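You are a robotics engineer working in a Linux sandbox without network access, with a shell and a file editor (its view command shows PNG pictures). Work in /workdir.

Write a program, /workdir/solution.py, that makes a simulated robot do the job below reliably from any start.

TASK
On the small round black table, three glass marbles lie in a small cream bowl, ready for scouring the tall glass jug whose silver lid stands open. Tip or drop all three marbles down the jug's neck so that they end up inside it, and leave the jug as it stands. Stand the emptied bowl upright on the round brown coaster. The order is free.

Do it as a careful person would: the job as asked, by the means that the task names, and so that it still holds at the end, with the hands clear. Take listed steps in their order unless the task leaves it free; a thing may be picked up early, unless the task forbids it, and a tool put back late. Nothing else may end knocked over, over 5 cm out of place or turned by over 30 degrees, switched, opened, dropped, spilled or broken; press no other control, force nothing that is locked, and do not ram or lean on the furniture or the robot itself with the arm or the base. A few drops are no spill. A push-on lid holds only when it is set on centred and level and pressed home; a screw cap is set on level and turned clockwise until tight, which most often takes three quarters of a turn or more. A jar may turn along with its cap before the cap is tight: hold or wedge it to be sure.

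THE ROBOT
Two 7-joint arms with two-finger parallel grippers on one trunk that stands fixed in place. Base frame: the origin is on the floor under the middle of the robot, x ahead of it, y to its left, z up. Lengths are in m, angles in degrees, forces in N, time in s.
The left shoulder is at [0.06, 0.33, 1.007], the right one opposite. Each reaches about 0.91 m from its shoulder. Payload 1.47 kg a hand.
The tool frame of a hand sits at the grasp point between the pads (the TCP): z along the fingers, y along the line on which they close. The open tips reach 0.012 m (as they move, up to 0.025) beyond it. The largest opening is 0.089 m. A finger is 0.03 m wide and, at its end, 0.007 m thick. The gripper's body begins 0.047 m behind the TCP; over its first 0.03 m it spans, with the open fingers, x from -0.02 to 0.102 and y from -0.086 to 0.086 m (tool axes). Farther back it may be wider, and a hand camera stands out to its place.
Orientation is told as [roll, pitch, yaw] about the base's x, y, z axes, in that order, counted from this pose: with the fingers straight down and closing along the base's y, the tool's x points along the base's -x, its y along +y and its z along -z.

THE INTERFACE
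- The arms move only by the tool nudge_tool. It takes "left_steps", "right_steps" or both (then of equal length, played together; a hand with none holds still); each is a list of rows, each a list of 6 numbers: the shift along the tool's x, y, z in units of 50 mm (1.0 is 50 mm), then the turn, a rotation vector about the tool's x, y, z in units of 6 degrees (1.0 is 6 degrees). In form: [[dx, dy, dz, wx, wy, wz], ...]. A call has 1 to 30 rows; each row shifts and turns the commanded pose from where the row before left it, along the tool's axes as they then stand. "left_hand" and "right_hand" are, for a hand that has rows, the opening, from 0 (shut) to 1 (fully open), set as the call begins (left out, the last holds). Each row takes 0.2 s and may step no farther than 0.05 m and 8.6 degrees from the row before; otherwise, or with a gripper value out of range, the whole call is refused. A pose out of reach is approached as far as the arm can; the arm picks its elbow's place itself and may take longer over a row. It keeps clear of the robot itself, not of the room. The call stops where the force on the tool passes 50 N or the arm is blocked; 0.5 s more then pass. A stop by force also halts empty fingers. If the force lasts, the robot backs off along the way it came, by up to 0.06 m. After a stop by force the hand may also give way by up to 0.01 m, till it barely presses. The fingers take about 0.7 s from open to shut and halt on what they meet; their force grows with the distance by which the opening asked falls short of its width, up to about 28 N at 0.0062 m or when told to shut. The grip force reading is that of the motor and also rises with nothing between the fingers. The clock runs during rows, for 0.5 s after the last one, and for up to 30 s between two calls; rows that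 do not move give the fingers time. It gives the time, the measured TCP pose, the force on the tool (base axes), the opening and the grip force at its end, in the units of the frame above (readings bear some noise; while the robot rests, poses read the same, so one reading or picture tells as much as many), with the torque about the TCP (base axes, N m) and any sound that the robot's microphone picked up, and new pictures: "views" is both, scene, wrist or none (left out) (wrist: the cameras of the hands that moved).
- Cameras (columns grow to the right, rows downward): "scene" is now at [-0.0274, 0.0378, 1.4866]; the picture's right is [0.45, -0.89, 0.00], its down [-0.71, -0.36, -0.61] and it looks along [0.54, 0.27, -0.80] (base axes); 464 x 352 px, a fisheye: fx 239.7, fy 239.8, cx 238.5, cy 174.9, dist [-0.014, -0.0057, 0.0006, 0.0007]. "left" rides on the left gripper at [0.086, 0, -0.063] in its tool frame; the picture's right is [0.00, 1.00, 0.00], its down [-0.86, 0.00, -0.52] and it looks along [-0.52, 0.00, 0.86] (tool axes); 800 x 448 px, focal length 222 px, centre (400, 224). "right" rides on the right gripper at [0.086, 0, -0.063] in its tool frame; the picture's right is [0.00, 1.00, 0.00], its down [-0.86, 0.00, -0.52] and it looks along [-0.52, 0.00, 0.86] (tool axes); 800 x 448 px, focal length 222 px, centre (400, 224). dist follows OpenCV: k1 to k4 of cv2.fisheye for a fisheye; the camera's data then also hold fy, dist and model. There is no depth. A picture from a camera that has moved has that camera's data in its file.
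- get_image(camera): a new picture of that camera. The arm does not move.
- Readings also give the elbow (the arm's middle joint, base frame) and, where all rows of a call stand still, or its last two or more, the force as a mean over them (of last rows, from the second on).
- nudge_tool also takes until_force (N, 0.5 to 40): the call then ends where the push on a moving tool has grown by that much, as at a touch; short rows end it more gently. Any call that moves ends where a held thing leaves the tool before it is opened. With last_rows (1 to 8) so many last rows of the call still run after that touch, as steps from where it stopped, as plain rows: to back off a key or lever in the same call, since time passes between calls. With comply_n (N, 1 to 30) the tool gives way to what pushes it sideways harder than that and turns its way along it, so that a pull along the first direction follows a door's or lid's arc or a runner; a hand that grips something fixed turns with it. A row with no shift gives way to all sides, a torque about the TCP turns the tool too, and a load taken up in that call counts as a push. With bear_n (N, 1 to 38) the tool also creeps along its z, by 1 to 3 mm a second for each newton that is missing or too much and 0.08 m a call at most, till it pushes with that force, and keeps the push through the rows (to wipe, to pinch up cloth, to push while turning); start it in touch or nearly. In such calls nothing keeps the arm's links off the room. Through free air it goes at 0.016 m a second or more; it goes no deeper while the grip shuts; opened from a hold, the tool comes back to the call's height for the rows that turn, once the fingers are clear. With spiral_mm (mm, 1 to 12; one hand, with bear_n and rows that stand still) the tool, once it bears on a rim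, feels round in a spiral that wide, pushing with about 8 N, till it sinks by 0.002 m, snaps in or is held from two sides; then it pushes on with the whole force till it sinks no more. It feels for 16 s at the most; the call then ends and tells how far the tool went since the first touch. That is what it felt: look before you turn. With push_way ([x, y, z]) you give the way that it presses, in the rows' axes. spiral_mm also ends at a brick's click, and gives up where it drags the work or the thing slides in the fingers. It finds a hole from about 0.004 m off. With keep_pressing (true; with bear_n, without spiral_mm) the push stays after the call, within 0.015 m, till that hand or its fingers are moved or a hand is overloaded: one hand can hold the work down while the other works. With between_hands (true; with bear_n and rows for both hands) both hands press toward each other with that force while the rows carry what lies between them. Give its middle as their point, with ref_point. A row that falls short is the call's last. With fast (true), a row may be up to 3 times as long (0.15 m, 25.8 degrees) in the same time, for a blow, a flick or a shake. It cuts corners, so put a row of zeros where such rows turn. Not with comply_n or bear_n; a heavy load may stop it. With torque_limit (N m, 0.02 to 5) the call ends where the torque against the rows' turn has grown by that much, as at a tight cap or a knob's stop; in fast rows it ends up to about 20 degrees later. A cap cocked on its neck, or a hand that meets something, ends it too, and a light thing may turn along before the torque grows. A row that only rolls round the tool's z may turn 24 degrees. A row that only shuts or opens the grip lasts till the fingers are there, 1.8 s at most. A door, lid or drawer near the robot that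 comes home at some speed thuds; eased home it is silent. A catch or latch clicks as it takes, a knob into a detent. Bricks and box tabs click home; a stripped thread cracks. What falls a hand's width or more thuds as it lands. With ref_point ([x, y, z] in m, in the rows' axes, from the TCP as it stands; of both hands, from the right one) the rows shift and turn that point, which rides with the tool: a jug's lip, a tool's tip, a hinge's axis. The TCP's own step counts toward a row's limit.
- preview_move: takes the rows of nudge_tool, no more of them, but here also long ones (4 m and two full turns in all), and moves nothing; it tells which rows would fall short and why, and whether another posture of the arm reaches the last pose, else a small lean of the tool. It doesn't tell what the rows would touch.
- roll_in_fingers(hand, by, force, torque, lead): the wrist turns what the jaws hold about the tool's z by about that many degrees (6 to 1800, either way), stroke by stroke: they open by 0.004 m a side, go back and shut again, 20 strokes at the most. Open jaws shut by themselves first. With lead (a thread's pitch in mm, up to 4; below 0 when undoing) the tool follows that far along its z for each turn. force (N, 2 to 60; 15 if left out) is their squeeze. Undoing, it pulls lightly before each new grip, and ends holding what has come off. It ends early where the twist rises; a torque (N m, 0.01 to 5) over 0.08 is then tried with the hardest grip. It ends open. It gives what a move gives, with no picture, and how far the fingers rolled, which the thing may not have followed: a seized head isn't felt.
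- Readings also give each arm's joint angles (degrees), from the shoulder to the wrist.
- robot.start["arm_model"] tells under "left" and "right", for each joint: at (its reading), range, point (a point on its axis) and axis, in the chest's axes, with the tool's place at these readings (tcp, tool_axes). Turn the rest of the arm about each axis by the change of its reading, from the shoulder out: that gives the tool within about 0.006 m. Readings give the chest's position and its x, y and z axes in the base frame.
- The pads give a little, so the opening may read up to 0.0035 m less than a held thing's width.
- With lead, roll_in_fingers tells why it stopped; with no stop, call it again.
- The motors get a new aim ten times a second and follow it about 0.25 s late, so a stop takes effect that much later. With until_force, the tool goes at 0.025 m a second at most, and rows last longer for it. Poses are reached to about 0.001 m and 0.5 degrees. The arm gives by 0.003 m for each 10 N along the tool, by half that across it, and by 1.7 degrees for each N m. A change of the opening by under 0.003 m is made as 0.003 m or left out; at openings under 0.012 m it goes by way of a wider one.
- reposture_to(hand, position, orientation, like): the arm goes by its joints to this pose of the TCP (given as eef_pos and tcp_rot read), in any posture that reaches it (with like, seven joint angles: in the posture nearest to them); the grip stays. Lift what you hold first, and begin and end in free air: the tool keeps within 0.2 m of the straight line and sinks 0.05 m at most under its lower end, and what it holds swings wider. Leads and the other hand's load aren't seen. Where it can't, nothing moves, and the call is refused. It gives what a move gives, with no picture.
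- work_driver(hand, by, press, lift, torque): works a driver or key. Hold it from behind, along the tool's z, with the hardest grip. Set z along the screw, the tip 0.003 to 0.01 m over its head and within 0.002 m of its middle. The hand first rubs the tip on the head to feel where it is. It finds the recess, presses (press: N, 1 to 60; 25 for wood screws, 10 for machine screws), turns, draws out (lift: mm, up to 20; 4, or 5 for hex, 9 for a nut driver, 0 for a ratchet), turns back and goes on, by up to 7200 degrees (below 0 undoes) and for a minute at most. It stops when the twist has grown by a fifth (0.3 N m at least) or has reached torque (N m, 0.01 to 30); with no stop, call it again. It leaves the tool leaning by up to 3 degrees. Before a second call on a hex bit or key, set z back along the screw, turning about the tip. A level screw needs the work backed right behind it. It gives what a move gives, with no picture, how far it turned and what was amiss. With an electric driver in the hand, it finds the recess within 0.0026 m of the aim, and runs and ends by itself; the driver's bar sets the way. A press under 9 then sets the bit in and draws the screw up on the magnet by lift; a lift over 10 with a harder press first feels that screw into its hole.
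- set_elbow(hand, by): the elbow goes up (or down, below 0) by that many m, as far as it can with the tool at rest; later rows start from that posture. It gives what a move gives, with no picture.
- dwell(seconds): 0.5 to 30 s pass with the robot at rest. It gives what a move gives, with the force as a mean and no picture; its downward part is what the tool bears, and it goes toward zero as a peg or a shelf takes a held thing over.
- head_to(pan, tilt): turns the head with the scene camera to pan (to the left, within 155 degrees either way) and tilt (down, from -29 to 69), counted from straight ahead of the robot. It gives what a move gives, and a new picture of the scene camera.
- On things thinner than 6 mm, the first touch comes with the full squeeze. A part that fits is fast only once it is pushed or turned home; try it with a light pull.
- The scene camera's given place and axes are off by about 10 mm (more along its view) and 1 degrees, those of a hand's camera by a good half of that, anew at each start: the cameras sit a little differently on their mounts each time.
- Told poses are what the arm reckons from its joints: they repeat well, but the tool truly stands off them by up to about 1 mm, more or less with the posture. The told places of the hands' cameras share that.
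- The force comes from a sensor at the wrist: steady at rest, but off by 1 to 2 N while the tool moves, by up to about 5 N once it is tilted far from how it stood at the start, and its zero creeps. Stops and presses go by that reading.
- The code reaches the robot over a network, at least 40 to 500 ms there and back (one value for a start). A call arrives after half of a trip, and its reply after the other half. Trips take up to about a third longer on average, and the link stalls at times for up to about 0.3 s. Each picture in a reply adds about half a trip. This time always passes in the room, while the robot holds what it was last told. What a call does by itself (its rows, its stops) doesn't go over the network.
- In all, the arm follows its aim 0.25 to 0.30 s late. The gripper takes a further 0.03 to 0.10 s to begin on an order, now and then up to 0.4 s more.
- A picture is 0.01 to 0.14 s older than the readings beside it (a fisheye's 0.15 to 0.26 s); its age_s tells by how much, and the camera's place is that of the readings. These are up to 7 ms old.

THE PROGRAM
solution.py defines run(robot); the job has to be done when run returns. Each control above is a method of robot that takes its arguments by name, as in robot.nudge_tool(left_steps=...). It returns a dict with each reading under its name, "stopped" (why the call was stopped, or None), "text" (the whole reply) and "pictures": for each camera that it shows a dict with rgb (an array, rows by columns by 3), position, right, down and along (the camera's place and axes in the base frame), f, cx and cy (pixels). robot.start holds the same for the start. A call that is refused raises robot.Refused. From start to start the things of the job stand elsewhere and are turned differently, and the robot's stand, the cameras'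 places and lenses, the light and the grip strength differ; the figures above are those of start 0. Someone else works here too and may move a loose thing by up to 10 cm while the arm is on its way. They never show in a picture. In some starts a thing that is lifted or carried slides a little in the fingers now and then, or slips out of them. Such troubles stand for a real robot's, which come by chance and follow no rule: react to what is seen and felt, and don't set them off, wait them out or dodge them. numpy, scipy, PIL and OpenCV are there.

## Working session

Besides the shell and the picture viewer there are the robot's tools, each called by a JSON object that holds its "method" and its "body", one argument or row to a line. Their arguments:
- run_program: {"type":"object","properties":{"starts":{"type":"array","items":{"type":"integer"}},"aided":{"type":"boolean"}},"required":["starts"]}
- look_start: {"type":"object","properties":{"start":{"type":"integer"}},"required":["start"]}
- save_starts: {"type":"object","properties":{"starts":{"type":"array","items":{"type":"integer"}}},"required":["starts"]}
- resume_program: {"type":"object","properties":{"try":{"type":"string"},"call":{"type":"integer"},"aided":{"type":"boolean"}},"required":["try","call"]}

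Start 0 reads:
clock: 0.0
left_eef_pos: [0.4084, 0.2185, 1.0725]
left_tcp_rot: [0.0, 0.0, -0.1]
left_contact_force: [0.0, 0.0, 0.0]
left_ft_torque: [0.0, 0.0, 0.0]
left_gripper_width: 0.0889
left_grasp_force: 0.0
left_joint angles: [30.7, -22.4, -10.5, 121.3, -4.0, 80.8, -158.4]
left_elbow: [0.0099, 0.3711, 1.298]
right_eef_pos: [0.4374, -0.1506, 1.0691]
right_tcp_rot: [0.0, 0.0, 0.0]
right_contact_force: [0.0, 0.0, 0.0]
right_ft_torque: [0.0, 0.0, 0.0]
right_gripper_width: 0.0889
right_grasp_force: 0.1
right_joint angles: [81.3, -18.9, -47.4, 112.4, -14.0, 80.9, -142.3]
right_elbow: [0.0889, -0.396, 1.296]
chest position: [0.0, -0.0001, 1.0069]
chest axes: [[1.0, 0.0, 0.0], [0.0, 1.0, 0.0], [0.0, 0.0, 1.0]]
head pan, tilt: [26.9, 52.7]
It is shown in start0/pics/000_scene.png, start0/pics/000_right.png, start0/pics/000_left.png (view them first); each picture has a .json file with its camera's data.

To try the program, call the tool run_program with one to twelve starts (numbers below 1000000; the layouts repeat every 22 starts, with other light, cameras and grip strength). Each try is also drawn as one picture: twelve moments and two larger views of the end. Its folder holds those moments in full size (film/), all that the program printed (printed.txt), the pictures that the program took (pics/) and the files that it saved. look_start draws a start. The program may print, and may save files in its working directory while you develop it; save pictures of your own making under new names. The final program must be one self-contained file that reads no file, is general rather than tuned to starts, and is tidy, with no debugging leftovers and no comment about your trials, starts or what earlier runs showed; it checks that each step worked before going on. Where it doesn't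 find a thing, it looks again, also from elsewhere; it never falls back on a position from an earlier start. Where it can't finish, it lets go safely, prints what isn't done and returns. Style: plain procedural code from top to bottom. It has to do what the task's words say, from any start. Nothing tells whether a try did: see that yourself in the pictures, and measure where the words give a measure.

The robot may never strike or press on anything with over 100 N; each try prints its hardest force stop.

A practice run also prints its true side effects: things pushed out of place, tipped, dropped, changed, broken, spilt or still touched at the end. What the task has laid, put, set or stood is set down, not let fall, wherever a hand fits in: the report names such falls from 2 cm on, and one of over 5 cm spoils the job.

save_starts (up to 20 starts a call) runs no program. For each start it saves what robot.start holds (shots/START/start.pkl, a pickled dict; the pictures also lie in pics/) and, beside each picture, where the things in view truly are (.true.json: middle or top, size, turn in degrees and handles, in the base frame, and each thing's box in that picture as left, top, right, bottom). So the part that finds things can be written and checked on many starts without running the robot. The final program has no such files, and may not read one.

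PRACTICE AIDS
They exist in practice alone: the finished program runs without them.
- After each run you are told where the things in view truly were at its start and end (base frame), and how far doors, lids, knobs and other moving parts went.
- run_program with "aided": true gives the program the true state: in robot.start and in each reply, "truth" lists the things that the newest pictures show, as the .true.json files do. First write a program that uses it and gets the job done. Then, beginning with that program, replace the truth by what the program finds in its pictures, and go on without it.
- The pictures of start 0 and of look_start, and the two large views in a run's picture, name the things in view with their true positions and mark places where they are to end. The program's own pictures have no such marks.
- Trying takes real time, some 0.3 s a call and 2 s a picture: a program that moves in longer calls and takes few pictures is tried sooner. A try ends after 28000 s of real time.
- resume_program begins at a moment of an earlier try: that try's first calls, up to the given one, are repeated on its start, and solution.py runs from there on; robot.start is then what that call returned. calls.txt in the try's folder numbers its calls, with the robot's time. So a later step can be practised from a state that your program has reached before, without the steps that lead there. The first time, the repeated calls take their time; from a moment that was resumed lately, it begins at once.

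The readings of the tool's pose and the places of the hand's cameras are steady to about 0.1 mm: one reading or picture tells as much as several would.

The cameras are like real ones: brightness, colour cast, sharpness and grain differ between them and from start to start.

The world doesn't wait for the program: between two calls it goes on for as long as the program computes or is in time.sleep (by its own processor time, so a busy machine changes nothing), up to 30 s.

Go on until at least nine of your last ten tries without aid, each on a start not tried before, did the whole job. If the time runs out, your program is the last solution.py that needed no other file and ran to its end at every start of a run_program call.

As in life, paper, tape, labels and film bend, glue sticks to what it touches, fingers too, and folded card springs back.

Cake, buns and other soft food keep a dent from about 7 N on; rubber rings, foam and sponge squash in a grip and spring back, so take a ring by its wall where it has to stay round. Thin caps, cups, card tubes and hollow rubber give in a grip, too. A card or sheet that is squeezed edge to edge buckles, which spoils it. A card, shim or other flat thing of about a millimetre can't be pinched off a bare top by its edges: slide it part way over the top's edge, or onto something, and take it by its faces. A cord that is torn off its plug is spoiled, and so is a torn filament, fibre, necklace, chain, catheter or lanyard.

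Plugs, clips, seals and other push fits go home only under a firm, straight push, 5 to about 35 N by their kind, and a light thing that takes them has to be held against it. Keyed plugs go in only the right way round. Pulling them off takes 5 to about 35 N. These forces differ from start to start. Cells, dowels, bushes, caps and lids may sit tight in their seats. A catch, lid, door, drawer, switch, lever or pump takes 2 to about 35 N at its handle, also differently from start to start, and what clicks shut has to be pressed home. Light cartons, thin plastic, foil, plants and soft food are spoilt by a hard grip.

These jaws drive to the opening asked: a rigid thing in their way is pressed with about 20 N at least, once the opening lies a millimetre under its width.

```bash
cd /workdir; ls -laR . | head -50; cat start0/pics/*.json; nproc; free -g; python3 -c "import cv2, scipy, numpy; print(cv2.__version__, scipy.__version__, numpy.__version__)"
```

```text
.:
total 16
drwxr-xr-x  4 agent agent 4096 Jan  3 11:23 .
drwxr-xr-x 22 root  root  4096 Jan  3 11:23 ..
drwxr-xr-x  2 agent agent 4096 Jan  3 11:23 pics
drwxr-xr-x  3 agent agent 4096 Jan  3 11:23 start0

./pics:
total 8
drwxr-xr-x 2 agent agent 4096 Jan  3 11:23 .
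drwxr-xr-x 4 agent agent 4096 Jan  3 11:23 ..

./start0:
total 12
drwxr-xr-x 3 agent agent 4096 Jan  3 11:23 .
drwxr-xr-x 4 agent agent 4096 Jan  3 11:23 ..
drwxr-xr-x 2 agent agent 4096 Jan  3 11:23 pics

./start0/pics:
total 1228
drwxr-xr-x 2 agent agent   4096 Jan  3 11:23 .
drwxr-xr-x 3 agent agent   4096 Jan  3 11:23 ..
-rw-r--r-- 1 agent agent    196 Jan  1  1970 000_left.json
-rw-r--r-- 1 agent agent 504950 Jan  1  1970 000_left.png
-rw-r--r-- 1 agent agent    194 Jan  1  1970 000_right.json
-rw-r--r-- 1 agent agent 492087 Jan  1  1970 000_right.png
-rw-r--r-- 1 agent agent    275 Jan  1  1970 000_scene.json
-rw-r--r-- 1 agent agent 229414 Jan  1  1970 000_scene.png
{"position": [0.3212, 0.2191, 1.1355], "right": [0.0027, 1.0, 0.0002], "down": [0.8555, -0.0024, 0.5178], "along": [0.5178, -0.0011, -0.8555], "f": 222.1, "cx": 400.0, "cy": 224.0, "age_s": 0.033}{"position": [0.3517, -0.15, 1.133], "right": [0.0019, 1.0, 0.0005], "down": [0.8556, -0.0019, 0.5175], "along": [0.5175, -0.0005, -0.8556], "f": 222.1, "cx": 400.0, "cy": 224.0, "age_s": 0.032}{"position": [-0.0274, 0.0378, 1.4866], "right": [0.4526, -0.8917, 0.0], "down": [-0.7092, -0.3599, -0.6062], "along": [0.5406, 0.2743, -0.7953], "f": 239.7, "cx": 238.5, "cy": 174.9, "fy": 239.8, "dist": [-0.014, -0.0057, 0.0006, 0.0007], "model": "fisheye", "age_s": 0.188}2
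               total        used        free      shared  buff/cache   available
Mem:               3           0           3           0           0           3
Swap:              0           0           0
4.12.0 1.16.1 2.3.5
```

View /workdir/start0/pics/000_scene.png

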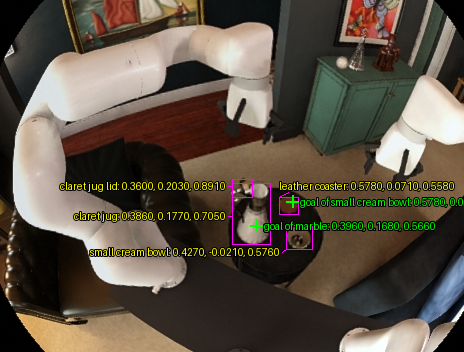

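View /workdir/start0/pics/000_left.png

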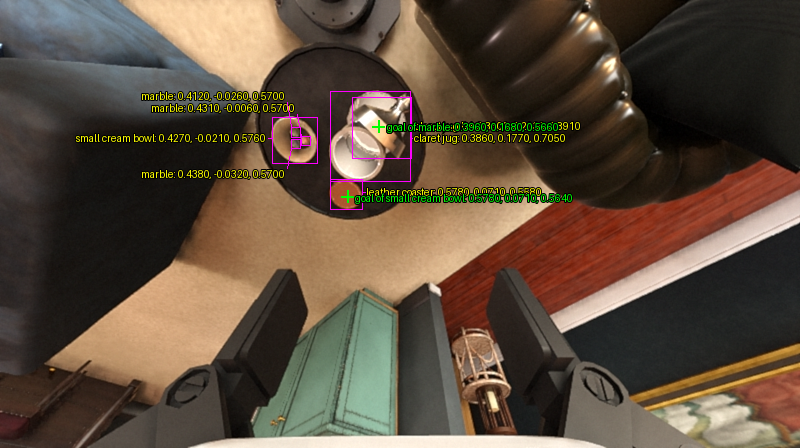

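View /workdir/start0/pics/000_right.png

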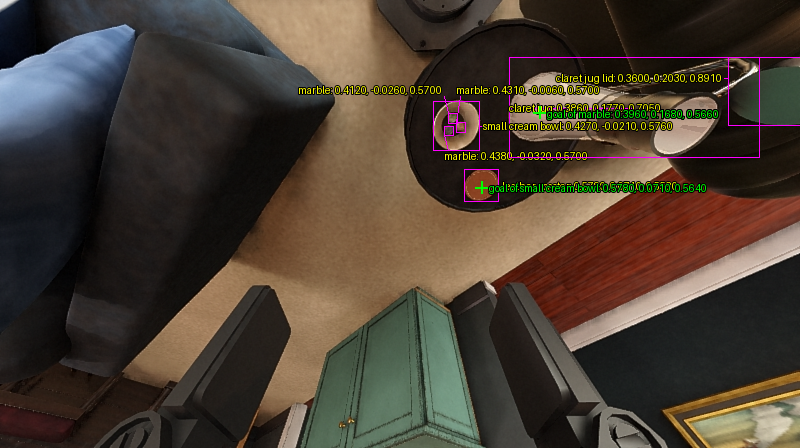

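{"method": "save_starts", "body": {
  "starts": [0,1,2,3,4,5,6,7,8,9,10,11,12,13,14,15,16,17,18,19]
}}

```text
shots/0: start.pkl, pics/000_scene.true.json, pics/000_right.true.json, pics/000_left.true.json
shots/1: start.pkl, pics/000_scene.true.json, pics/000_right.true.json, pics/000_left.true.json
shots/2: start.pkl, pics/000_scene.true.json, pics/000_right.true.json, pics/000_left.true.json
shots/3: start.pkl, pics/000_scene.true.json, pics/000_right.true.json, pics/000_left.true.json
shots/4: start.pkl, pics/000_scene.true.json, pics/000_right.true.json, pics/000_left.true.json
shots/5: start.pkl, pics/000_scene.true.json, pics/000_right.true.json, pics/000_left.true.json
shots/6: start.pkl, pics/000_scene.true.json, pics/000_right.true.json, pics/000_left.true.json
shots/7: start.pkl, pics/000_scene.true.json, pics/000_right.true.json, pics/000_left.true.json
shots/8: start.pkl, pics/000_scene.true.json, pics/000_right.true.json, pics/000_left.true.json
shots/9: start.pkl, pics/000_scene.true.json, pics/000_right.true.json, pics/000_left.true.json
shots/10: start.pkl, pics/000_scene.true.json, pics/000_right.true.json, pics/000_left.true.json
shots/11: start.pkl, pics/000_scene.true.json, pics/000_right.true.json, pics/000_left.true.json
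shots/12: start.pkl, pics/000_scene.true.json, pics/000_right.true.json, pics/000_left.true.json
shots/13: start.pkl, pics/000_scene.true.json, pics/000_right.true.json, pics/000_left.true.json
shots/14: start.pkl, pics/000_scene.true.json, pics/000_right.true.json, pics/000_left.true.json
shots/15: start.pkl, pics/000_scene.true.json, pics/000_right.true.json, pics/000_left.true.json
shots/16: start.pkl, pics/000_scene.true.json, pics/000_right.true.json, pics/000_left.true.json
shots/17: start.pkl, pics/000_scene.true.json, pics/000_right.true.json, pics/000_left.true.json
shots/18: start.pkl, pics/000_scene.true.json, pics/000_right.true.json, pics/000_left.true.json
shots/19: start.pkl, pics/000_scene.true.json, pics/000_right.true.json, pics/000_left.true.json
```

```bash
cd /workdir; ls; ls shots/0 shots/0/pics; cat shots/0/pics/000_left.true.json; echo; python3 -c "
import pickle
s=pickle.load(open('shots/0/start.pkl','rb'))
for k,v in s.items():
    if k=='pictures':
        for c,p in v.items(): print(c,{a:(b if a!='rgb' else b.shape) for a,b in p.items()})
    else: print(k,':',v)
"
```

```text
pics
shots
start0
shots/0:
pics
start.pkl

shots/0/pics:
000_left.json
000_left.png
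000_left.true.json
000_right.json
000_right.png
000_right.true.json
000_scene.json
000_scene.png
000_scene.true.json
{"time_s": 0.0, "things": [{"name": "marble", "centre": [0.438, -0.032, 0.57], "size": [0.02, 0.02, 0.02], "yaw": -43.0, "tilt": 0, "foot_top_z": [0.56, 0.58], "box": [291, 139, 300, 148]}, {"name": "claret jug", "centre": [0.386, 0.177, 0.705], "size": [0.159, 0.132, 0.3], "yaw": 135.0, "tilt": 0, "foot_top_z": [0.555, 0.855], "box": [330, 91, 410, 181]}, {"name": "marble", "centre": [0.431, -0.006, 0.57], "size": [0.02, 0.02, 0.02], "yaw": -43.0, "tilt": 0, "foot_top_z": [0.56, 0.58], "box": [301, 136, 310, 145]}, {"name": "marble", "centre": [0.412, -0.026, 0.57], "size": [0.02, 0.02, 0.02], "yaw": -43.0, "tilt": 0, "foot_top_z": [0.56, 0.58], "box": [291, 127, 300, 137]}, {"name": "small cream bowl", "centre": [0.427, -0.021, 0.576], "size": [0.1, 0.098, 0.042], "yaw": -43.0, "tilt": 0, "foot_top_z": [0.555, 0.597], "box": [272, 117, 317, 163]}, {"name": "leather coaster", "centre": [0.578, 0.071, 0.558], "size": [0.088, 0.088, 0.006], "yaw": 52.0, "tilt": 0, "foot_top_z": [0.555, 0.561], "box": [330, 179, 362, 209]}, {"name": "claret jug lid", "centre": [0.36, 0.203, 0.891], "handles": [[0.34, 0.223, 0.886]], "moves": "turns", "axis": [-0.71, -0.71, 0.0], "pivot": [0.372, 0.192, 0.859], "now": 100.0, "shut_open": [0.0, 100.0], "box": [352, 97, 411, 158]}]}
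stopped : None
text : clock: 0.0
left_eef_pos: [0.4084, 0.2185, 1.0725]
left_tcp_rot: [0.0, 0.0, -0.1]
left_contact_force: [0.0, 0.0, 0.0]
left_ft_torque: [0.0, 0.0, 0.0]
left_gripper_width: 0.0889
left_grasp_force: 0.0
left_joint angles: [30.7, -22.4, -10.5, 121.3, -4.0, 80.8, -158.4]
left_elbow: [0.0099, 0.3711, 1.298]
right_eef_pos: [0.4374, -0.1506, 1.0691]
right_tcp_rot: [0.0, 0.0, 0.0]
right_contact_force: [0.0, 0.0, 0.0]
right_ft_torque: [0.0, 0.0, 0.0]
right_gripper_width: 0.0889
right_grasp_force: 0.1
right_joint angles: [81.3, -18.9, -47.4, 112.4, -14.0, 80.9, -142.3]
right_elbow: [0.0889, -0.396, 1.296]
chest position: [0.0, -0.0001, 1.0069]
chest axes: [[1.0, 0.0, 0.0], [0.0, 1.0, 0.0], [0.0, 0.0, 1.0]]
head pan, tilt: [26.9, 52.7]
clock : 0.0
left_eef_pos : [0.4084, 0.2185, 1.0725]
left_tcp_rot : [0.0, 0.0, -0.1]
left_contact_force : [0.0, 0.0, 0.0]
left_ft_torque : [0.0, 0.0, 0.0]
left_gripper_width : 0.0889
left_grasp_force : 0.0
left_joint angles : [30.7, -22.4, -10.5, 121.3, -4.0, 80.8, -158.4]
left_elbow : [0.0099, 0.3711, 1.298]
right_eef_pos : [0.4374, -0.1506, 1.0691]
right_tcp_rot : [0.0, 0.0, 0.0]
right_contact_force : [0.0, 0.0, 0.0]
right_ft_torque : [0.0, 0.0, 0.0]
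right_gripper_width : 0.0889
right_grasp_force : 0.1
right_joint angles : [81.3, -18.9, -47.4, 112.4, -14.0, 80.9, -142.3]
right_elbow : [0.0889, -0.396, 1.296]
chest position : [0.0, -0.0001, 1.0069]
chest axes : [[1.0, 0.0, 0.0], [0.0, 1.0, 0.0], [0.0, 0.0, 1.0]]
head pan, tilt : [26.9, 52.7]
scene {'position': array([-0.0274,  0.0378,  1.4866]), 'right': array([ 0.4526, -0.8917,  0.    ]), 'down': array([-0.7092, -0.3599, -0.6062]), 'along': array([ 0.5406,  0.2743, -0.7953]), 'f': 239.7, 'cx': 238.5, 'cy': 174.9, 'fy': 239.8, 'dist': array([-0.014 , -0.0057,  0.0006,  0.0007]), 'model': 'fisheye', 'age_s': 0.188, 'rgb': (352, 464, 3)}
right {'position': array([ 0.3517, -0.15  ,  1.133 ]), 'right': array([1.9e-03, 1.0e+00, 5.0e-04]), 'down': array([ 0.8556, -0.0019,  0.5175]), 'along': array([ 5.175e-01, -5.000e-04, -8.556e-01]), 'f': 222.1, 'cx': 400.0, 'cy': 224.0, 'age_s': 0.032, 'rgb': (448, 800, 3)}
left {'position': array([0.3212, 0.2191, 1.1355]), 'right': array([2.7e-03, 1.0e+00, 2.0e-04]), 'down': array([ 0.8555, -0.0024,  0.5178]), 'along': array([ 0.5178, -0.0011, -0.8555]), 'f': 222.1, 'cx': 400.0, 'cy': 224.0, 'age_s': 0.033, 'rgb': (448, 800, 3)}
arm_model : {'left': {'at': [30.71, -22.42, -10.46, 121.26, -4.04, 80.84, -158.39], 'range': [[-175.0, 175.0], [-116.0, 118.0], [-175.0, 175.0], [-3.0, 181.0], [-175.0, 175.0], [-95.0, 178.0], [-175.0, 175.0]], 'point': [[0.06, 0.33, 0.0], [0.06, 0.33, 0.0], [-0.0361, 0.3871, 0.2709], [0.0098, 0.3709, 0.2905], [0.3375, 0.2466, 0.3124], [0.3375, 0.2466, 0.3124], [0.4082, 0.2185, 0.2154]], 'axis': [[0.0, 0.0, -1.0], [0.5107, 0.8598, 0.0], [0.3279, -0.1948, -0.9244], [0.3579, 0.9312, -0.0692], [-0.9175, 0.3644, 0.159], [0.3692, 0.9294, 0.0004], [-0.0004, -0.0002, 1.0]], 'slides': [False, False, False, False, False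, False, False], 'tcp': [0.4082, 0.2186, 0.0656], 'tool_axes': [[-1.0, 0.001, -0.0004], [0.001, 1.0, 0.0002], [0.0004, 0.0002, -1.0]]}, 'right': {'at': [81.29, -18.9, -47.44, 112.42, -13.95, 80.89, -142.32], 'range': [[-175.0, 175.0], [-116.0, 118.0], [-175.0, 175.0], [-3.0, 181.0], [-175.0, 175.0], [-95.0, 178.0], [-175.0, 175.0]], 'point': [[0.06, -0.33, 0.0], [0.06, -0.33, 0.0], [0.0456, -0.4238, 0.2772], [0.0889, -0.3965, 0.2887], [0.3774, -0.1972, 0.3088], [0.3774, -0.1972, 0.3088], [0.4375, -0.1507, 0.2118]], 'axis': [[0.0, 0.0, 1.0], [-0.9885, 0.1514, 0.0], [-0.049, -0.3202, 0.9461], [-0.5631, 0.7912, 0.2386], [0.7813, 0.6038, -0.1583], [-0.6114, 0.7913, 0.0005], [-0.0002, 0.0004, -1.0]], 'slides': [False, False, False, False, False, False, False], 'tcp': [0.4375, -0.1506, 0.062], 'tool_axes': [[-1.0, -0.0002, 0.0002], [-0.0002, 1.0, 0.0004], [-0.0002, 0.0004, -1.0]]}}
```

{"method": "save_starts", "body": {
  "starts": [20,21,22,23,24,25,26,27,28,29,30,31,32,33,34,35,36,37,38,39]
}}

```text
shots/20: start.pkl, pics/000_scene.true.json, pics/000_right.true.json, pics/000_left.true.json
shots/21: start.pkl, pics/000_scene.true.json, pics/000_right.true.json, pics/000_left.true.json
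shots/22: start.pkl, pics/000_scene.true.json, pics/000_right.true.json, pics/000_left.true.json
shots/23: start.pkl, pics/000_scene.true.json, pics/000_right.true.json, pics/000_left.true.json
shots/24: start.pkl, pics/000_scene.true.json, pics/000_right.true.json, pics/000_left.true.json
shots/25: start.pkl, pics/000_scene.true.json, pics/000_right.true.json, pics/000_left.true.json
shots/26: start.pkl, pics/000_scene.true.json, pics/000_right.true.json, pics/000_left.true.json
shots/27: start.pkl, pics/000_scene.true.json, pics/000_right.true.json, pics/000_left.true.json
shots/28: start.pkl, pics/000_scene.true.json, pics/000_right.true.json, pics/000_left.true.json
shots/29: start.pkl, pics/000_scene.true.json, pics/000_right.true.json, pics/000_left.true.json
shots/30: start.pkl, pics/000_scene.true.json, pics/000_right.true.json, pics/000_left.true.json
shots/31: start.pkl, pics/000_scene.true.json, pics/000_right.true.json, pics/000_left.true.json
shots/32: start.pkl, pics/000_scene.true.json, pics/000_right.true.json, pics/000_left.true.json
shots/33: start.pkl, pics/000_scene.true.json, pics/000_right.true.json, pics/000_left.true.json
shots/34: start.pkl, pics/000_scene.true.json, pics/000_right.true.json, pics/000_left.true.json
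shots/35: start.pkl, pics/000_scene.true.json, pics/000_right.true.json, pics/000_left.true.json
shots/36: start.pkl, pics/000_scene.true.json, pics/000_right.true.json, pics/000_left.true.json
shots/37: start.pkl, pics/000_scene.true.json, pics/000_right.true.json, pics/000_left.true.json
shots/38: start.pkl, pics/000_scene.true.json, pics/000_right.true.json, pics/000_left.true.json
shots/39: start.pkl, pics/000_scene.true.json, pics/000_right.true.json, pics/000_left.true.json
```

```bash
cd /workdir; mkdir -p dev; cat > dev/common.py <<'E'
import pickle, json, numpy as np, glob
def load(i):
    s=pickle.load(open(f'/workdir/shots/{i}/start.pkl','rb'))
    T={}
    for c in ['scene','left','right']:
        j=json.load(open(f'/workdir/shots/{i}/pics/000_{c}.true.json'))
        for t in j['things']:
            n=t['name']
            if n=='marble':
                T.setdefault('marbles',[])
                if t['centre'] not in T['marbles']: T['marbles'].append(t['centre'])
            else: T[n]=t
    return s,T
E
cd dev; python3 -c "
from common import *
for i in range(40):
    s,T=load(i)
    j=T.get('claret jug');b=T.get('small cream bowl');c=T.get('leather coaster');l=T.get('claret jug lid')
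    print(i,'jug',j and (j['centre'],j['size'],j['yaw']),'bowl',b and (b['centre'],b['size']),'co',c and (c['centre'],c['size']),'lid',l and (l['pivot'],l['now']), len(T.get('marbles',[])), [k for k in T if k not in ('claret jug','small cream bowl','leather coaster','claret jug lid','marbles')])
for i in range(40):
    s,T=load(i)
    print(i,s['left_eef_pos'],s['left_tcp_rot'],s['right_eef_pos'],s['right_tcp_rot'],s['chest position'],s['head pan, tilt'],s['pictures']['left']['f'],s['pictures']['right']['f'])
"
```

```text
0 jug ([0.386, 0.177, 0.705], [0.159, 0.132, 0.3], 135.0) bowl ([0.427, -0.021, 0.576], [0.1, 0.098, 0.042]) co ([0.578, 0.071, 0.558], [0.088, 0.088, 0.006]) lid ([0.372, 0.192, 0.859], 100.0) 3 []
1 jug ([0.338, 0.135, 0.705], [0.159, 0.132, 0.3], -147.0) bowl ([0.388, -0.043, 0.576], [0.1, 0.098, 0.042]) co ([0.525, 0.054, 0.558], [0.088, 0.088, 0.006]) lid ([0.321, 0.123, 0.859], 100.0) 3 []
2 jug ([0.608, 0.103, 0.705], [0.159, 0.132, 0.3], 91.0) bowl ([0.479, -0.07, 0.576], [0.1, 0.098, 0.042]) co ([0.66, -0.072, 0.558], [0.088, 0.088, 0.006]) lid ([0.608, 0.124, 0.859], 100.0) 3 []
3 jug ([0.471, 0.116, 0.705], [0.159, 0.132, 0.3], 43.0) bowl ([0.437, -0.091, 0.576], [0.1, 0.098, 0.042]) co ([0.533, -0.03, 0.558], [0.088, 0.088, 0.006]) lid ([0.486, 0.13, 0.859], 100.0) 3 []
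4 jug ([0.478, 0.227, 0.705], [0.159, 0.132, 0.3], 48.0) bowl ([0.503, 0.021, 0.576], [0.1, 0.098, 0.042]) co ([0.655, 0.125, 0.558], [0.088, 0.088, 0.006]) lid ([0.492, 0.243, 0.859], 100.0) 3 []
5 jug ([0.334, 0.107, 0.705], [0.159, 0.132, 0.3], 139.0) bowl ([0.401, -0.062, 0.576], [0.1, 0.098, 0.042]) co ([0.513, 0.018, 0.558], [0.088, 0.088, 0.006]) lid ([0.318, 0.12, 0.859], 100.0) 3 []
6 jug ([0.419, 0.099, 0.705], [0.159, 0.132, 0.3], 64.0) bowl ([0.478, -0.088, 0.576], [0.1, 0.098, 0.042]) co ([0.611, 0.017, 0.558], [0.088, 0.088, 0.006]) lid ([0.429, 0.117, 0.859], 100.0) 3 []
7 jug ([0.485, -0.087, 0.705], [0.159, 0.132, 0.3], -127.0) bowl ([0.488, 0.099, 0.576], [0.1, 0.098, 0.042]) co ([0.345, -0.029, 0.558], [0.088, 0.088, 0.006]) lid ([0.472, -0.104, 0.859], 100.0) 3 []
8 jug ([0.466, 0.088, 0.705], [0.159, 0.132, 0.3], 46.0) bowl ([0.471, -0.101, 0.576], [0.1, 0.098, 0.042]) co ([0.632, -0.042, 0.558], [0.088, 0.088, 0.006]) lid ([0.48, 0.103, 0.859], 100.0) 3 []
9 jug ([0.532, -0.003, 0.705], [0.159, 0.132, 0.3], -49.0) bowl ([0.538, -0.179, 0.576], [0.1, 0.098, 0.042]) co ([0.723, -0.118, 0.558], [0.088, 0.088, 0.006]) lid ([0.545, -0.019, 0.859], 100.0) 3 []
10 jug ([0.439, 0.079, 0.705], [0.159, 0.132, 0.3], -25.0) bowl ([0.474, -0.116, 0.576], [0.1, 0.098, 0.042]) co ([0.58, -0.01, 0.558], [0.088, 0.088, 0.006]) lid ([0.458, 0.071, 0.859], 100.0) 3 []
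11 jug ([0.478, -0.099, 0.705], [0.159, 0.132, 0.3], -40.0) bowl ([0.506, 0.068, 0.576], [0.1, 0.098, 0.042]) co ([0.333, -0.001, 0.558], [0.088, 0.088, 0.006]) lid ([0.494, -0.112, 0.859], 100.0) 3 []
12 jug ([0.439, 0.107, 0.705], [0.159, 0.132, 0.3], -61.0) bowl ([0.464, -0.087, 0.576], [0.1, 0.098, 0.042]) co ([0.585, -0.027, 0.558], [0.088, 0.088, 0.006]) lid ([0.45, 0.089, 0.859], 100.0) 3 []
13 jug ([0.518, 0.144, 0.705], [0.159, 0.132, 0.3], -1.0) bowl ([0.463, -0.046, 0.576], [0.1, 0.098, 0.042]) co ([0.638, 0.007, 0.558], [0.088, 0.088, 0.006]) lid ([0.539, 0.143, 0.859], 100.0) 3 []
14 jug ([0.463, -0.129, 0.705], [0.159, 0.132, 0.3], -141.0) bowl ([0.514, 0.055, 0.576], [0.1, 0.098, 0.042]) co ([0.388, 0.025, 0.558], [0.088, 0.088, 0.006]) lid ([0.447, -0.142, 0.859], 100.0) 3 []
15 jug ([0.467, -0.009, 0.705], [0.159, 0.132, 0.3], -55.0) bowl ([0.48, -0.21, 0.576], [0.1, 0.098, 0.042]) co ([0.619, -0.105, 0.558], [0.088, 0.088, 0.006]) lid ([0.479, -0.026, 0.859], 100.0) 3 []
16 jug ([0.385, 0.134, 0.705], [0.159, 0.132, 0.3], 134.0) bowl ([0.393, -0.059, 0.576], [0.1, 0.098, 0.042]) co ([0.544, -0.034, 0.558], [0.088, 0.088, 0.006]) lid ([0.371, 0.149, 0.859], 100.0) 3 []
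17 jug ([0.494, 0.038, 0.705], [0.159, 0.132, 0.3], -21.0) bowl ([0.455, -0.154, 0.576], [0.1, 0.098, 0.042]) co ([0.623, -0.075, 0.558], [0.088, 0.088, 0.006]) lid ([0.514, 0.031, 0.859], 100.0) 3 []
18 jug ([0.441, 0.18, 0.705], [0.159, 0.132, 0.3], -38.0) bowl ([0.389, -0.027, 0.576], [0.1, 0.098, 0.042]) co ([0.552, 0.066, 0.558], [0.088, 0.088, 0.006]) lid ([0.457, 0.167, 0.859], 100.0) 3 []
19 jug ([0.421, 0.159, 0.705], [0.159, 0.132, 0.3], 17.0) bowl ([0.447, -0.037, 0.576], [0.1, 0.098, 0.042]) co ([0.565, 0.0, 0.558], [0.088, 0.088, 0.006]) lid ([0.441, 0.165, 0.859], 100.0) 3 []
20 jug ([0.41, 0.189, 0.705], [0.159, 0.132, 0.3], 36.0) bowl ([0.453, -0.009, 0.576], [0.1, 0.098, 0.042]) co ([0.59, 0.132, 0.558], [0.088, 0.088, 0.006]) lid ([0.427, 0.202, 0.859], 100.0) 3 []
21 jug ([0.626, 0.102, 0.705], [0.159, 0.132, 0.3], 5.0) bowl ([0.481, -0.05, 0.576], [0.1, 0.098, 0.042]) co ([0.631, -0.052, 0.558], [0.088, 0.088, 0.006]) lid ([0.647, 0.104, 0.859], 100.0) 3 []
22 jug ([0.386, 0.177, 0.705], [0.159, 0.132, 0.3], 135.0) bowl ([0.427, -0.021, 0.576], [0.1, 0.098, 0.042]) co ([0.578, 0.071, 0.558], [0.088, 0.088, 0.006]) lid ([0.372, 0.192, 0.859], 100.0) 3 []
23 jug ([0.338, 0.135, 0.705], [0.159, 0.132, 0.3], -147.0) bowl ([0.388, -0.043, 0.576], [0.1, 0.098, 0.042]) co ([0.525, 0.054, 0.558], [0.088, 0.088, 0.006]) lid ([0.321, 0.123, 0.859], 100.0) 3 []
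24 jug ([0.608, 0.103, 0.705], [0.159, 0.132, 0.3], 91.0) bowl ([0.479, -0.07, 0.576], [0.1, 0.098, 0.042]) co ([0.66, -0.072, 0.558], [0.088, 0.088, 0.006]) lid ([0.608, 0.124, 0.859], 100.0) 3 []
25 jug ([0.471, 0.116, 0.705], [0.159, 0.132, 0.3], 43.0) bowl ([0.437, -0.091, 0.576], [0.1, 0.098, 0.042]) co ([0.533, -0.03, 0.558], [0.088, 0.088, 0.006]) lid ([0.486, 0.13, 0.859], 100.0) 3 []
26 jug ([0.478, 0.227, 0.705], [0.159, 0.132, 0.3], 48.0) bowl ([0.503, 0.021, 0.576], [0.1, 0.098, 0.042]) co ([0.655, 0.125, 0.558], [0.088, 0.088, 0.006]) lid ([0.492, 0.243, 0.859], 100.0) 3 []
27 jug ([0.334, 0.107, 0.705], [0.159, 0.132, 0.3], 139.0) bowl ([0.401, -0.062, 0.576], [0.1, 0.098, 0.042]) co ([0.513, 0.018, 0.558], [0.088, 0.088, 0.006]) lid ([0.318, 0.12, 0.859], 100.0) 3 []
28 jug ([0.419, 0.099, 0.705], [0.159, 0.132, 0.3], 64.0) bowl ([0.478, -0.088, 0.576], [0.1, 0.098, 0.042]) co ([0.611, 0.017, 0.558], [0.088, 0.088, 0.006]) lid ([0.429, 0.117, 0.859], 100.0) 3 []
29 jug ([0.485, -0.087, 0.705], [0.159, 0.132, 0.3], -127.0) bowl ([0.488, 0.099, 0.576], [0.1, 0.098, 0.042]) co ([0.345, -0.029, 0.558], [0.088, 0.088, 0.006]) lid ([0.472, -0.104, 0.859], 100.0) 3 []
30 jug ([0.466, 0.088, 0.705], [0.159, 0.132, 0.3], 46.0) bowl ([0.471, -0.101, 0.576], [0.1, 0.098, 0.042]) co ([0.632, -0.042, 0.558], [0.088, 0.088, 0.006]) lid ([0.48, 0.103, 0.859], 100.0) 3 []
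31 jug ([0.532, -0.003, 0.705], [0.159, 0.132, 0.3], -49.0) bowl ([0.538, -0.179, 0.576], [0.1, 0.098, 0.042]) co ([0.723, -0.118, 0.558], [0.088, 0.088, 0.006]) lid ([0.545, -0.019, 0.859], 100.0) 3 []
32 jug ([0.439, 0.079, 0.705], [0.159, 0.132, 0.3], -25.0) bowl ([0.474, -0.116, 0.576], [0.1, 0.098, 0.042]) co ([0.58, -0.01, 0.558], [0.088, 0.088, 0.006]) lid ([0.458, 0.071, 0.859], 100.0) 3 []
33 jug ([0.478, -0.099, 0.705], [0.159, 0.132, 0.3], -40.0) bowl ([0.506, 0.068, 0.576], [0.1, 0.098, 0.042]) co ([0.333, -0.001, 0.558], [0.088, 0.088, 0.006]) lid ([0.494, -0.112, 0.859], 100.0) 3 []
34 jug ([0.439, 0.107, 0.705], [0.159, 0.132, 0.3], -61.0) bowl ([0.464, -0.087, 0.576], [0.1, 0.098, 0.042]) co ([0.585, -0.027, 0.558], [0.088, 0.088, 0.006]) lid ([0.45, 0.089, 0.859], 100.0) 3 []
35 jug ([0.518, 0.144, 0.705], [0.159, 0.132, 0.3], -1.0) bowl ([0.463, -0.046, 0.576], [0.1, 0.098, 0.042]) co ([0.638, 0.007, 0.558], [0.088, 0.088, 0.006]) lid ([0.539, 0.143, 0.859], 100.0) 3 []
36 jug ([0.463, -0.129, 0.705], [0.159, 0.132, 0.3], -141.0) bowl ([0.514, 0.055, 0.576], [0.1, 0.098, 0.042]) co ([0.388, 0.025, 0.558], [0.088, 0.088, 0.006]) lid ([0.447, -0.142, 0.859], 100.0) 3 []
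37 jug ([0.467, -0.009, 0.705], [0.159, 0.132, 0.3], -55.0) bowl ([0.48, -0.21, 0.576], [0.1, 0.098, 0.042]) co ([0.619, -0.105, 0.558], [0.088, 0.088, 0.006]) lid ([0.479, -0.026, 0.859], 100.0) 3 []
38 jug ([0.385, 0.134, 0.705], [0.159, 0.132, 0.3], 134.0) bowl ([0.393, -0.059, 0.576], [0.1, 0.098, 0.042]) co ([0.544, -0.034, 0.558], [0.088, 0.088, 0.006]) lid ([0.371, 0.149, 0.859], 100.0) 3 []
39 jug ([0.494, 0.038, 0.705], [0.159, 0.132, 0.3], -21.0) bowl ([0.455, -0.154, 0.576], [0.1, 0.098, 0.042]) co ([0.623, -0.075, 0.558], [0.088, 0.088, 0.006]) lid ([0.514, 0.031, 0.859], 100.0) 3 []
0 [0.4084, 0.2185, 1.0725] [0.0, 0.0, -0.1] [0.4374, -0.1506, 1.0691] [0.0, 0.0, 0.0] [0.0, -0.0001, 1.0069] [26.9, 52.7] 222.1 222.1
1 [0.359, 0.1571, 1.144] [0.0, 0.0, 0.1] [0.41, -0.2128, 1.0875] [-0.2, 0.0, 0.1] [0.0001, -0.0001, 1.007] [-14.1, 45.7] 222.1 222.1
2 [0.3679, 0.1335, 1.1456] [0.0, 0.0, 0.0] [0.3353, -0.2026, 1.171] [0.0, 0.0, 0.0] [-0.0, 0.0, 1.0071] [18.8, 55.5] 222.1 222.1
3 [0.3758, 0.1108, 1.0952] [0.0, 0.0, 0.0] [0.3901, -0.2496, 1.1018] [0.1, -0.1, -0.1] [0.0002, -0.0001, 1.007] [37.3, 68.8] 222.1 222.1
4 [0.3887, 0.2518, 1.1616] [0.0, 0.1, 0.1] [0.3853, -0.0687, 1.1477] [0.0, 0.0, 0.1] [-0.0001, -0.0002, 1.007] [36.8, 37.9] 222.1 222.1
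5 [0.3793, 0.098, 1.1123] [0.0, 0.0, 0.0] [0.4404, -0.2697, 1.0772] [0.0, 0.0, -0.2] [0.0, -0.0, 1.0071] [12.9, 48.7] 222.1 222.1
6 [0.3805, 0.0934, 1.1296] [0.0, 0.0, 0.1] [0.358, -0.1591, 1.0904] [0.0, -0.1, 0.0] [0.0001, 0.0001, 1.0069] [8.5, 68.8] 222.1 222.1
7 [0.3598, 0.1553, 1.1461] [0.1, 0.1, 0.0] [0.3816, -0.0907, 1.0689] [0.0, -0.1, 0.0] [0.0, -0.0001, 1.0071] [18.0, 49.3] 222.1 222.1
8 [0.3662, 0.1386, 1.1423] [-0.1, 0.2, -0.2] [0.3539, -0.1675, 1.1482] [0.0, 0.0, 0.0] [-0.0, 0.0001, 1.0068] [24.2, 67.4] 222.1 222.1
9 [0.3196, 0.0237, 1.1699] [0.1, 0.0, 0.0] [0.3858, -0.256, 1.0908] [0.0, 0.0, -0.1] [-0.0001, 0.0, 1.0068] [-34.4, 54.9] 222.1 222.1
10 [0.3754, 0.1119, 1.1483] [0.0, 0.0, 0.0] [0.3521, -0.1715, 1.1544] [0.0, 0.0, 0.0] [0.0, -0.0001, 1.007] [-6.2, 56.3] 222.1 222.1
11 [0.3318, 0.208, 1.158] [0.0, 0.1, 0.0] [0.3558, -0.1639, 1.1028] [-0.1, -0.1, 0.0] [0.0001, 0.0001, 1.0072] [16.9, 51.8] 222.1 222.1
12 [0.3685, 0.1319, 1.1235] [0.0, 0.1, 0.0] [0.4397, -0.237, 1.0723] [0.0, 0.0, -0.1] [0.0001, 0.0, 1.0069] [-25.2, 64.6] 222.1 222.1
13 [0.3737, 0.1176, 1.1475] [0.0, 0.0, 0.0] [0.3668, -0.1366, 1.1656] [0.0, 0.0, 0.0] [-0.0, 0.0001, 1.0071] [42.1, 68.8] 222.1 222.1
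14 [0.3655, 0.1409, 1.1448] [0.0, 0.0, 0.1] [0.3526, -0.1722, 1.139] [0.0, -0.1, -0.1] [0.0001, -0.0001, 1.0069] [-12.0, 39.3] 222.1 222.1
15 [0.3917, 0.0065, 1.1315] [0.0, 0.0, 0.1] [0.3156, -0.2315, 1.1676] [0.0, -0.1, -0.1] [0.0, 0.0002, 1.0069] [-3.0, 37.7] 222.1 222.1
16 [0.3571, 0.1606, 1.1585] [0.0, 0.0, -0.1] [0.3371, -0.2, 1.1466] [0.0, 0.0, -0.1] [-0.0, -0.0001, 1.0072] [-19.2, 48.2] 222.1 222.1
17 [0.3771, 0.105, 1.0799] [0.0, 0.0, 0.0] [0.323, -0.2209, 1.1602] [0.1, -0.1, 0.0] [-0.0001, -0.0, 1.007] [0.2, 53.4] 222.1 222.1
18 [0.3625, 0.1491, 1.1364] [0.0, 0.0, 0.0] [0.3692, -0.1299, 1.157] [0.0, 0.0, -0.1] [0.0001, 0.0, 1.0073] [24.4, 65.4] 222.1 222.1
19 [0.3486, 0.178, 1.1617] [0.1, 0.0, 0.0] [0.3552, -0.165, 1.1177] [0.0, 0.0, 0.0] [-0.0001, 0.0, 1.007] [27.0, 68.3] 222.1 222.1
20 [0.4249, 0.1835, 1.0758] [0.0, 0.0, 0.1] [0.3709, -0.1248, 1.0814] [-0.1, 0.0, 0.0] [0.0, -0.0, 1.007] [7.7, 68.8] 222.1 222.1
21 [0.3645, 0.1436, 1.1502] [0.0, 0.0, 0.0] [0.4335, -0.2354, 1.0949] [0.0, -0.1, -0.1] [-0.0, -0.0, 1.007] [5.3, 40.9] 222.1 222.1
22 [0.4076, 0.2181, 1.1508] [0.0, 0.0, -0.2] [0.367, -0.1356, 1.1012] [0.0, 0.0, 0.0] [-0.0001, 0.0001, 1.0069] [13.4, 64.1] 222.1 222.1
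23 [0.3594, 0.1554, 1.0911] [0.0, 0.0, 0.0] [0.4158, -0.203, 1.0939] [0.0, -0.1, 0.0] [0.0001, 0.0, 1.0068] [-2.2, 67.2] 222.1 222.1
24 [0.3794, 0.0977, 1.1343] [0.0, 0.1, 0.1] [0.3597, -0.1545, 1.1618] [0.0, 0.0, 0.0] [-0.0001, 0.0, 1.0069] [5.0, 48.7] 222.1 222.1
25 [0.3734, 0.1158, 1.08] [0.2, -0.1, -0.2] [0.3561, -0.1624, 1.1033] [0.0, 0.0, -0.1] [0.0, 0.0001, 1.0069] [9.2, 68.8] 222.1 222.1
26 [0.386, 0.2547, 1.0964] [0.0, 0.0, 0.0] [0.3825, -0.0844, 1.135] [0.0, 0.0, 0.0] [0.0, -0.0001, 1.0071] [36.3, 56.8] 222.1 222.1
27 [0.3765, 0.1082, 1.1672] [0.0, 0.0, -0.1] [0.3424, -0.1911, 1.1502] [0.0, 0.0, -0.1] [0.0, 0.0002, 1.0068] [29.1, 67.6] 222.1 222.1
28 [0.3738, 0.1174, 1.0733] [0.1, 0.0, 0.1] [0.394, -0.2435, 1.1096] [0.2, -0.1, -0.1] [0.0, 0.0, 1.007] [27.9, 68.8] 222.1 222.1
29 [0.3478, 0.1807, 1.1529] [0.1, -0.1, 0.0] [0.3766, -0.1074, 1.0746] [0.0, 0.0, 0.0] [-0.0, -0.0, 1.007] [-19.3, 41.0] 222.1 222.1
30 [0.3675, 0.1362, 1.076] [0.0, -0.1, -0.1] [0.4109, -0.2127, 1.0803] [0.0, 0.0, 0.0] [-0.0, -0.0001, 1.007] [39.6, 68.8] 222.1 222.1
31 [0.3811, 0.0893, 1.1377] [0.0, 0.0, 0.0] [0.396, -0.2936, 1.1063] [0.0, 0.0, -0.1] [0.0002, -0.0, 1.0072] [-11.2, 68.8] 222.1 222.1
32 [0.3813, 0.0889, 1.069] [0.0, 0.0, 0.0] [0.3543, -0.1657, 1.1723] [0.0, 0.0, 0.0] [-0.0001, -0.0001, 1.0071] [10.1, 68.0] 222.1 222.1
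33 [0.3609, 0.153, 1.1498] [0.1, 0.0, 0.1] [0.3577, -0.1592, 1.174] [-0.1, 0.0, 0.1] [0.0, 0.0, 1.007] [-3.2, 58.4] 222.1 222.1
34 [0.3634, 0.1456, 1.0834] [0.0, -0.1, -0.1] [0.3542, -0.1672, 1.1622] [0.0, 0.1, -0.1] [-0.0, 0.0001, 1.0071] [-26.5, 47.0] 222.1 222.1
35 [0.3695, 0.128, 1.1613] [0.0, 0.0, -0.1] [0.3663, -0.1394, 1.1391] [-0.1, 0.1, -0.1] [0.0001, -0.0002, 1.0071] [-0.7, 68.8] 222.1 222.1
36 [0.415, 0.2048, 1.0691] [0.0, 0.0, 0.0] [0.358, -0.1581, 1.1284] [0.0, 0.0, 0.1] [-0.0, 0.0, 1.0068] [-1.1, 48.6] 222.1 222.1
37 [0.319, 0.0283, 1.1347] [0.0, 0.0, 0.0] [0.4847, -0.4461, 1.0951] [0.0, 0.0, -0.1] [-0.0001, -0.0, 1.007] [25.4, 68.8] 222.1 222.1
38 [0.3631, 0.1469, 1.0837] [-0.1, -0.1, 0.0] [0.3472, -0.1813, 1.1521] [0.0, 0.0, 0.0] [-0.0001, 0.0002, 1.007] [-20.7, 68.8] 222.1 222.1
39 [0.3193, 0.028, 1.1745] [0.0, 0.0, 0.1] [0.3069, -0.2438, 1.1596] [0.0, 0.0, 0.0] [-0.0, 0.0001, 1.0068] [-13.0, 68.8] 222.1 222.1
```

```bash
cd /workdir/dev; cat > m1.py <<'E'
from common import *
import cv2,sys
def mont(ims,cols):
    h=max(i.shape[0] for i in ims); w=max(i.shape[1] for i in ims)
    rows=(len(ims)+cols-1)//cols
    M=np.zeros((rows*h,cols*w,3),np.uint8)
    for k,i in enumerate(ims):
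        M[k//cols*h:k//cols*h+i.shape[0],k%cols*w:k%cols*w+i.shape[1]]=i
    return M
if __name__=='__main__':
    ims=[]
    for i in range(0,8):
        s,T=load(i)
        for c in ['left','right']:
            im=s['pictures'][c]['rgb'][0:250,200:700][:,:,::-1].copy()
            cv2.putText(im,f'{i}{c}',(5,20),0,0.6,(0,255,255),2)
            ims.append(im)
    cv2.imwrite('/workdir/dev/a.png',mont(ims,4))
    s,T=load(0)
    a=cv2.resize(s['pictures']['left']['rgb'][30:230,240:440][:,:,::-1],None,fx=4,fy=4,interpolation=cv2.INTER_CUBIC)
    b=cv2.resize(s['pictures']['right']['rgb'][20:220,400:800][:,:,::-1],None,fx=3,fy=3,interpolation=cv2.INTER_CUBIC)
    cv2.imwrite('b.png',np.hstack([a[:600+200],np.vstack([b,np.zeros((200,1200,3),np.uint8)])]))
E
python3 m1.py
```

```text
(no output)
```

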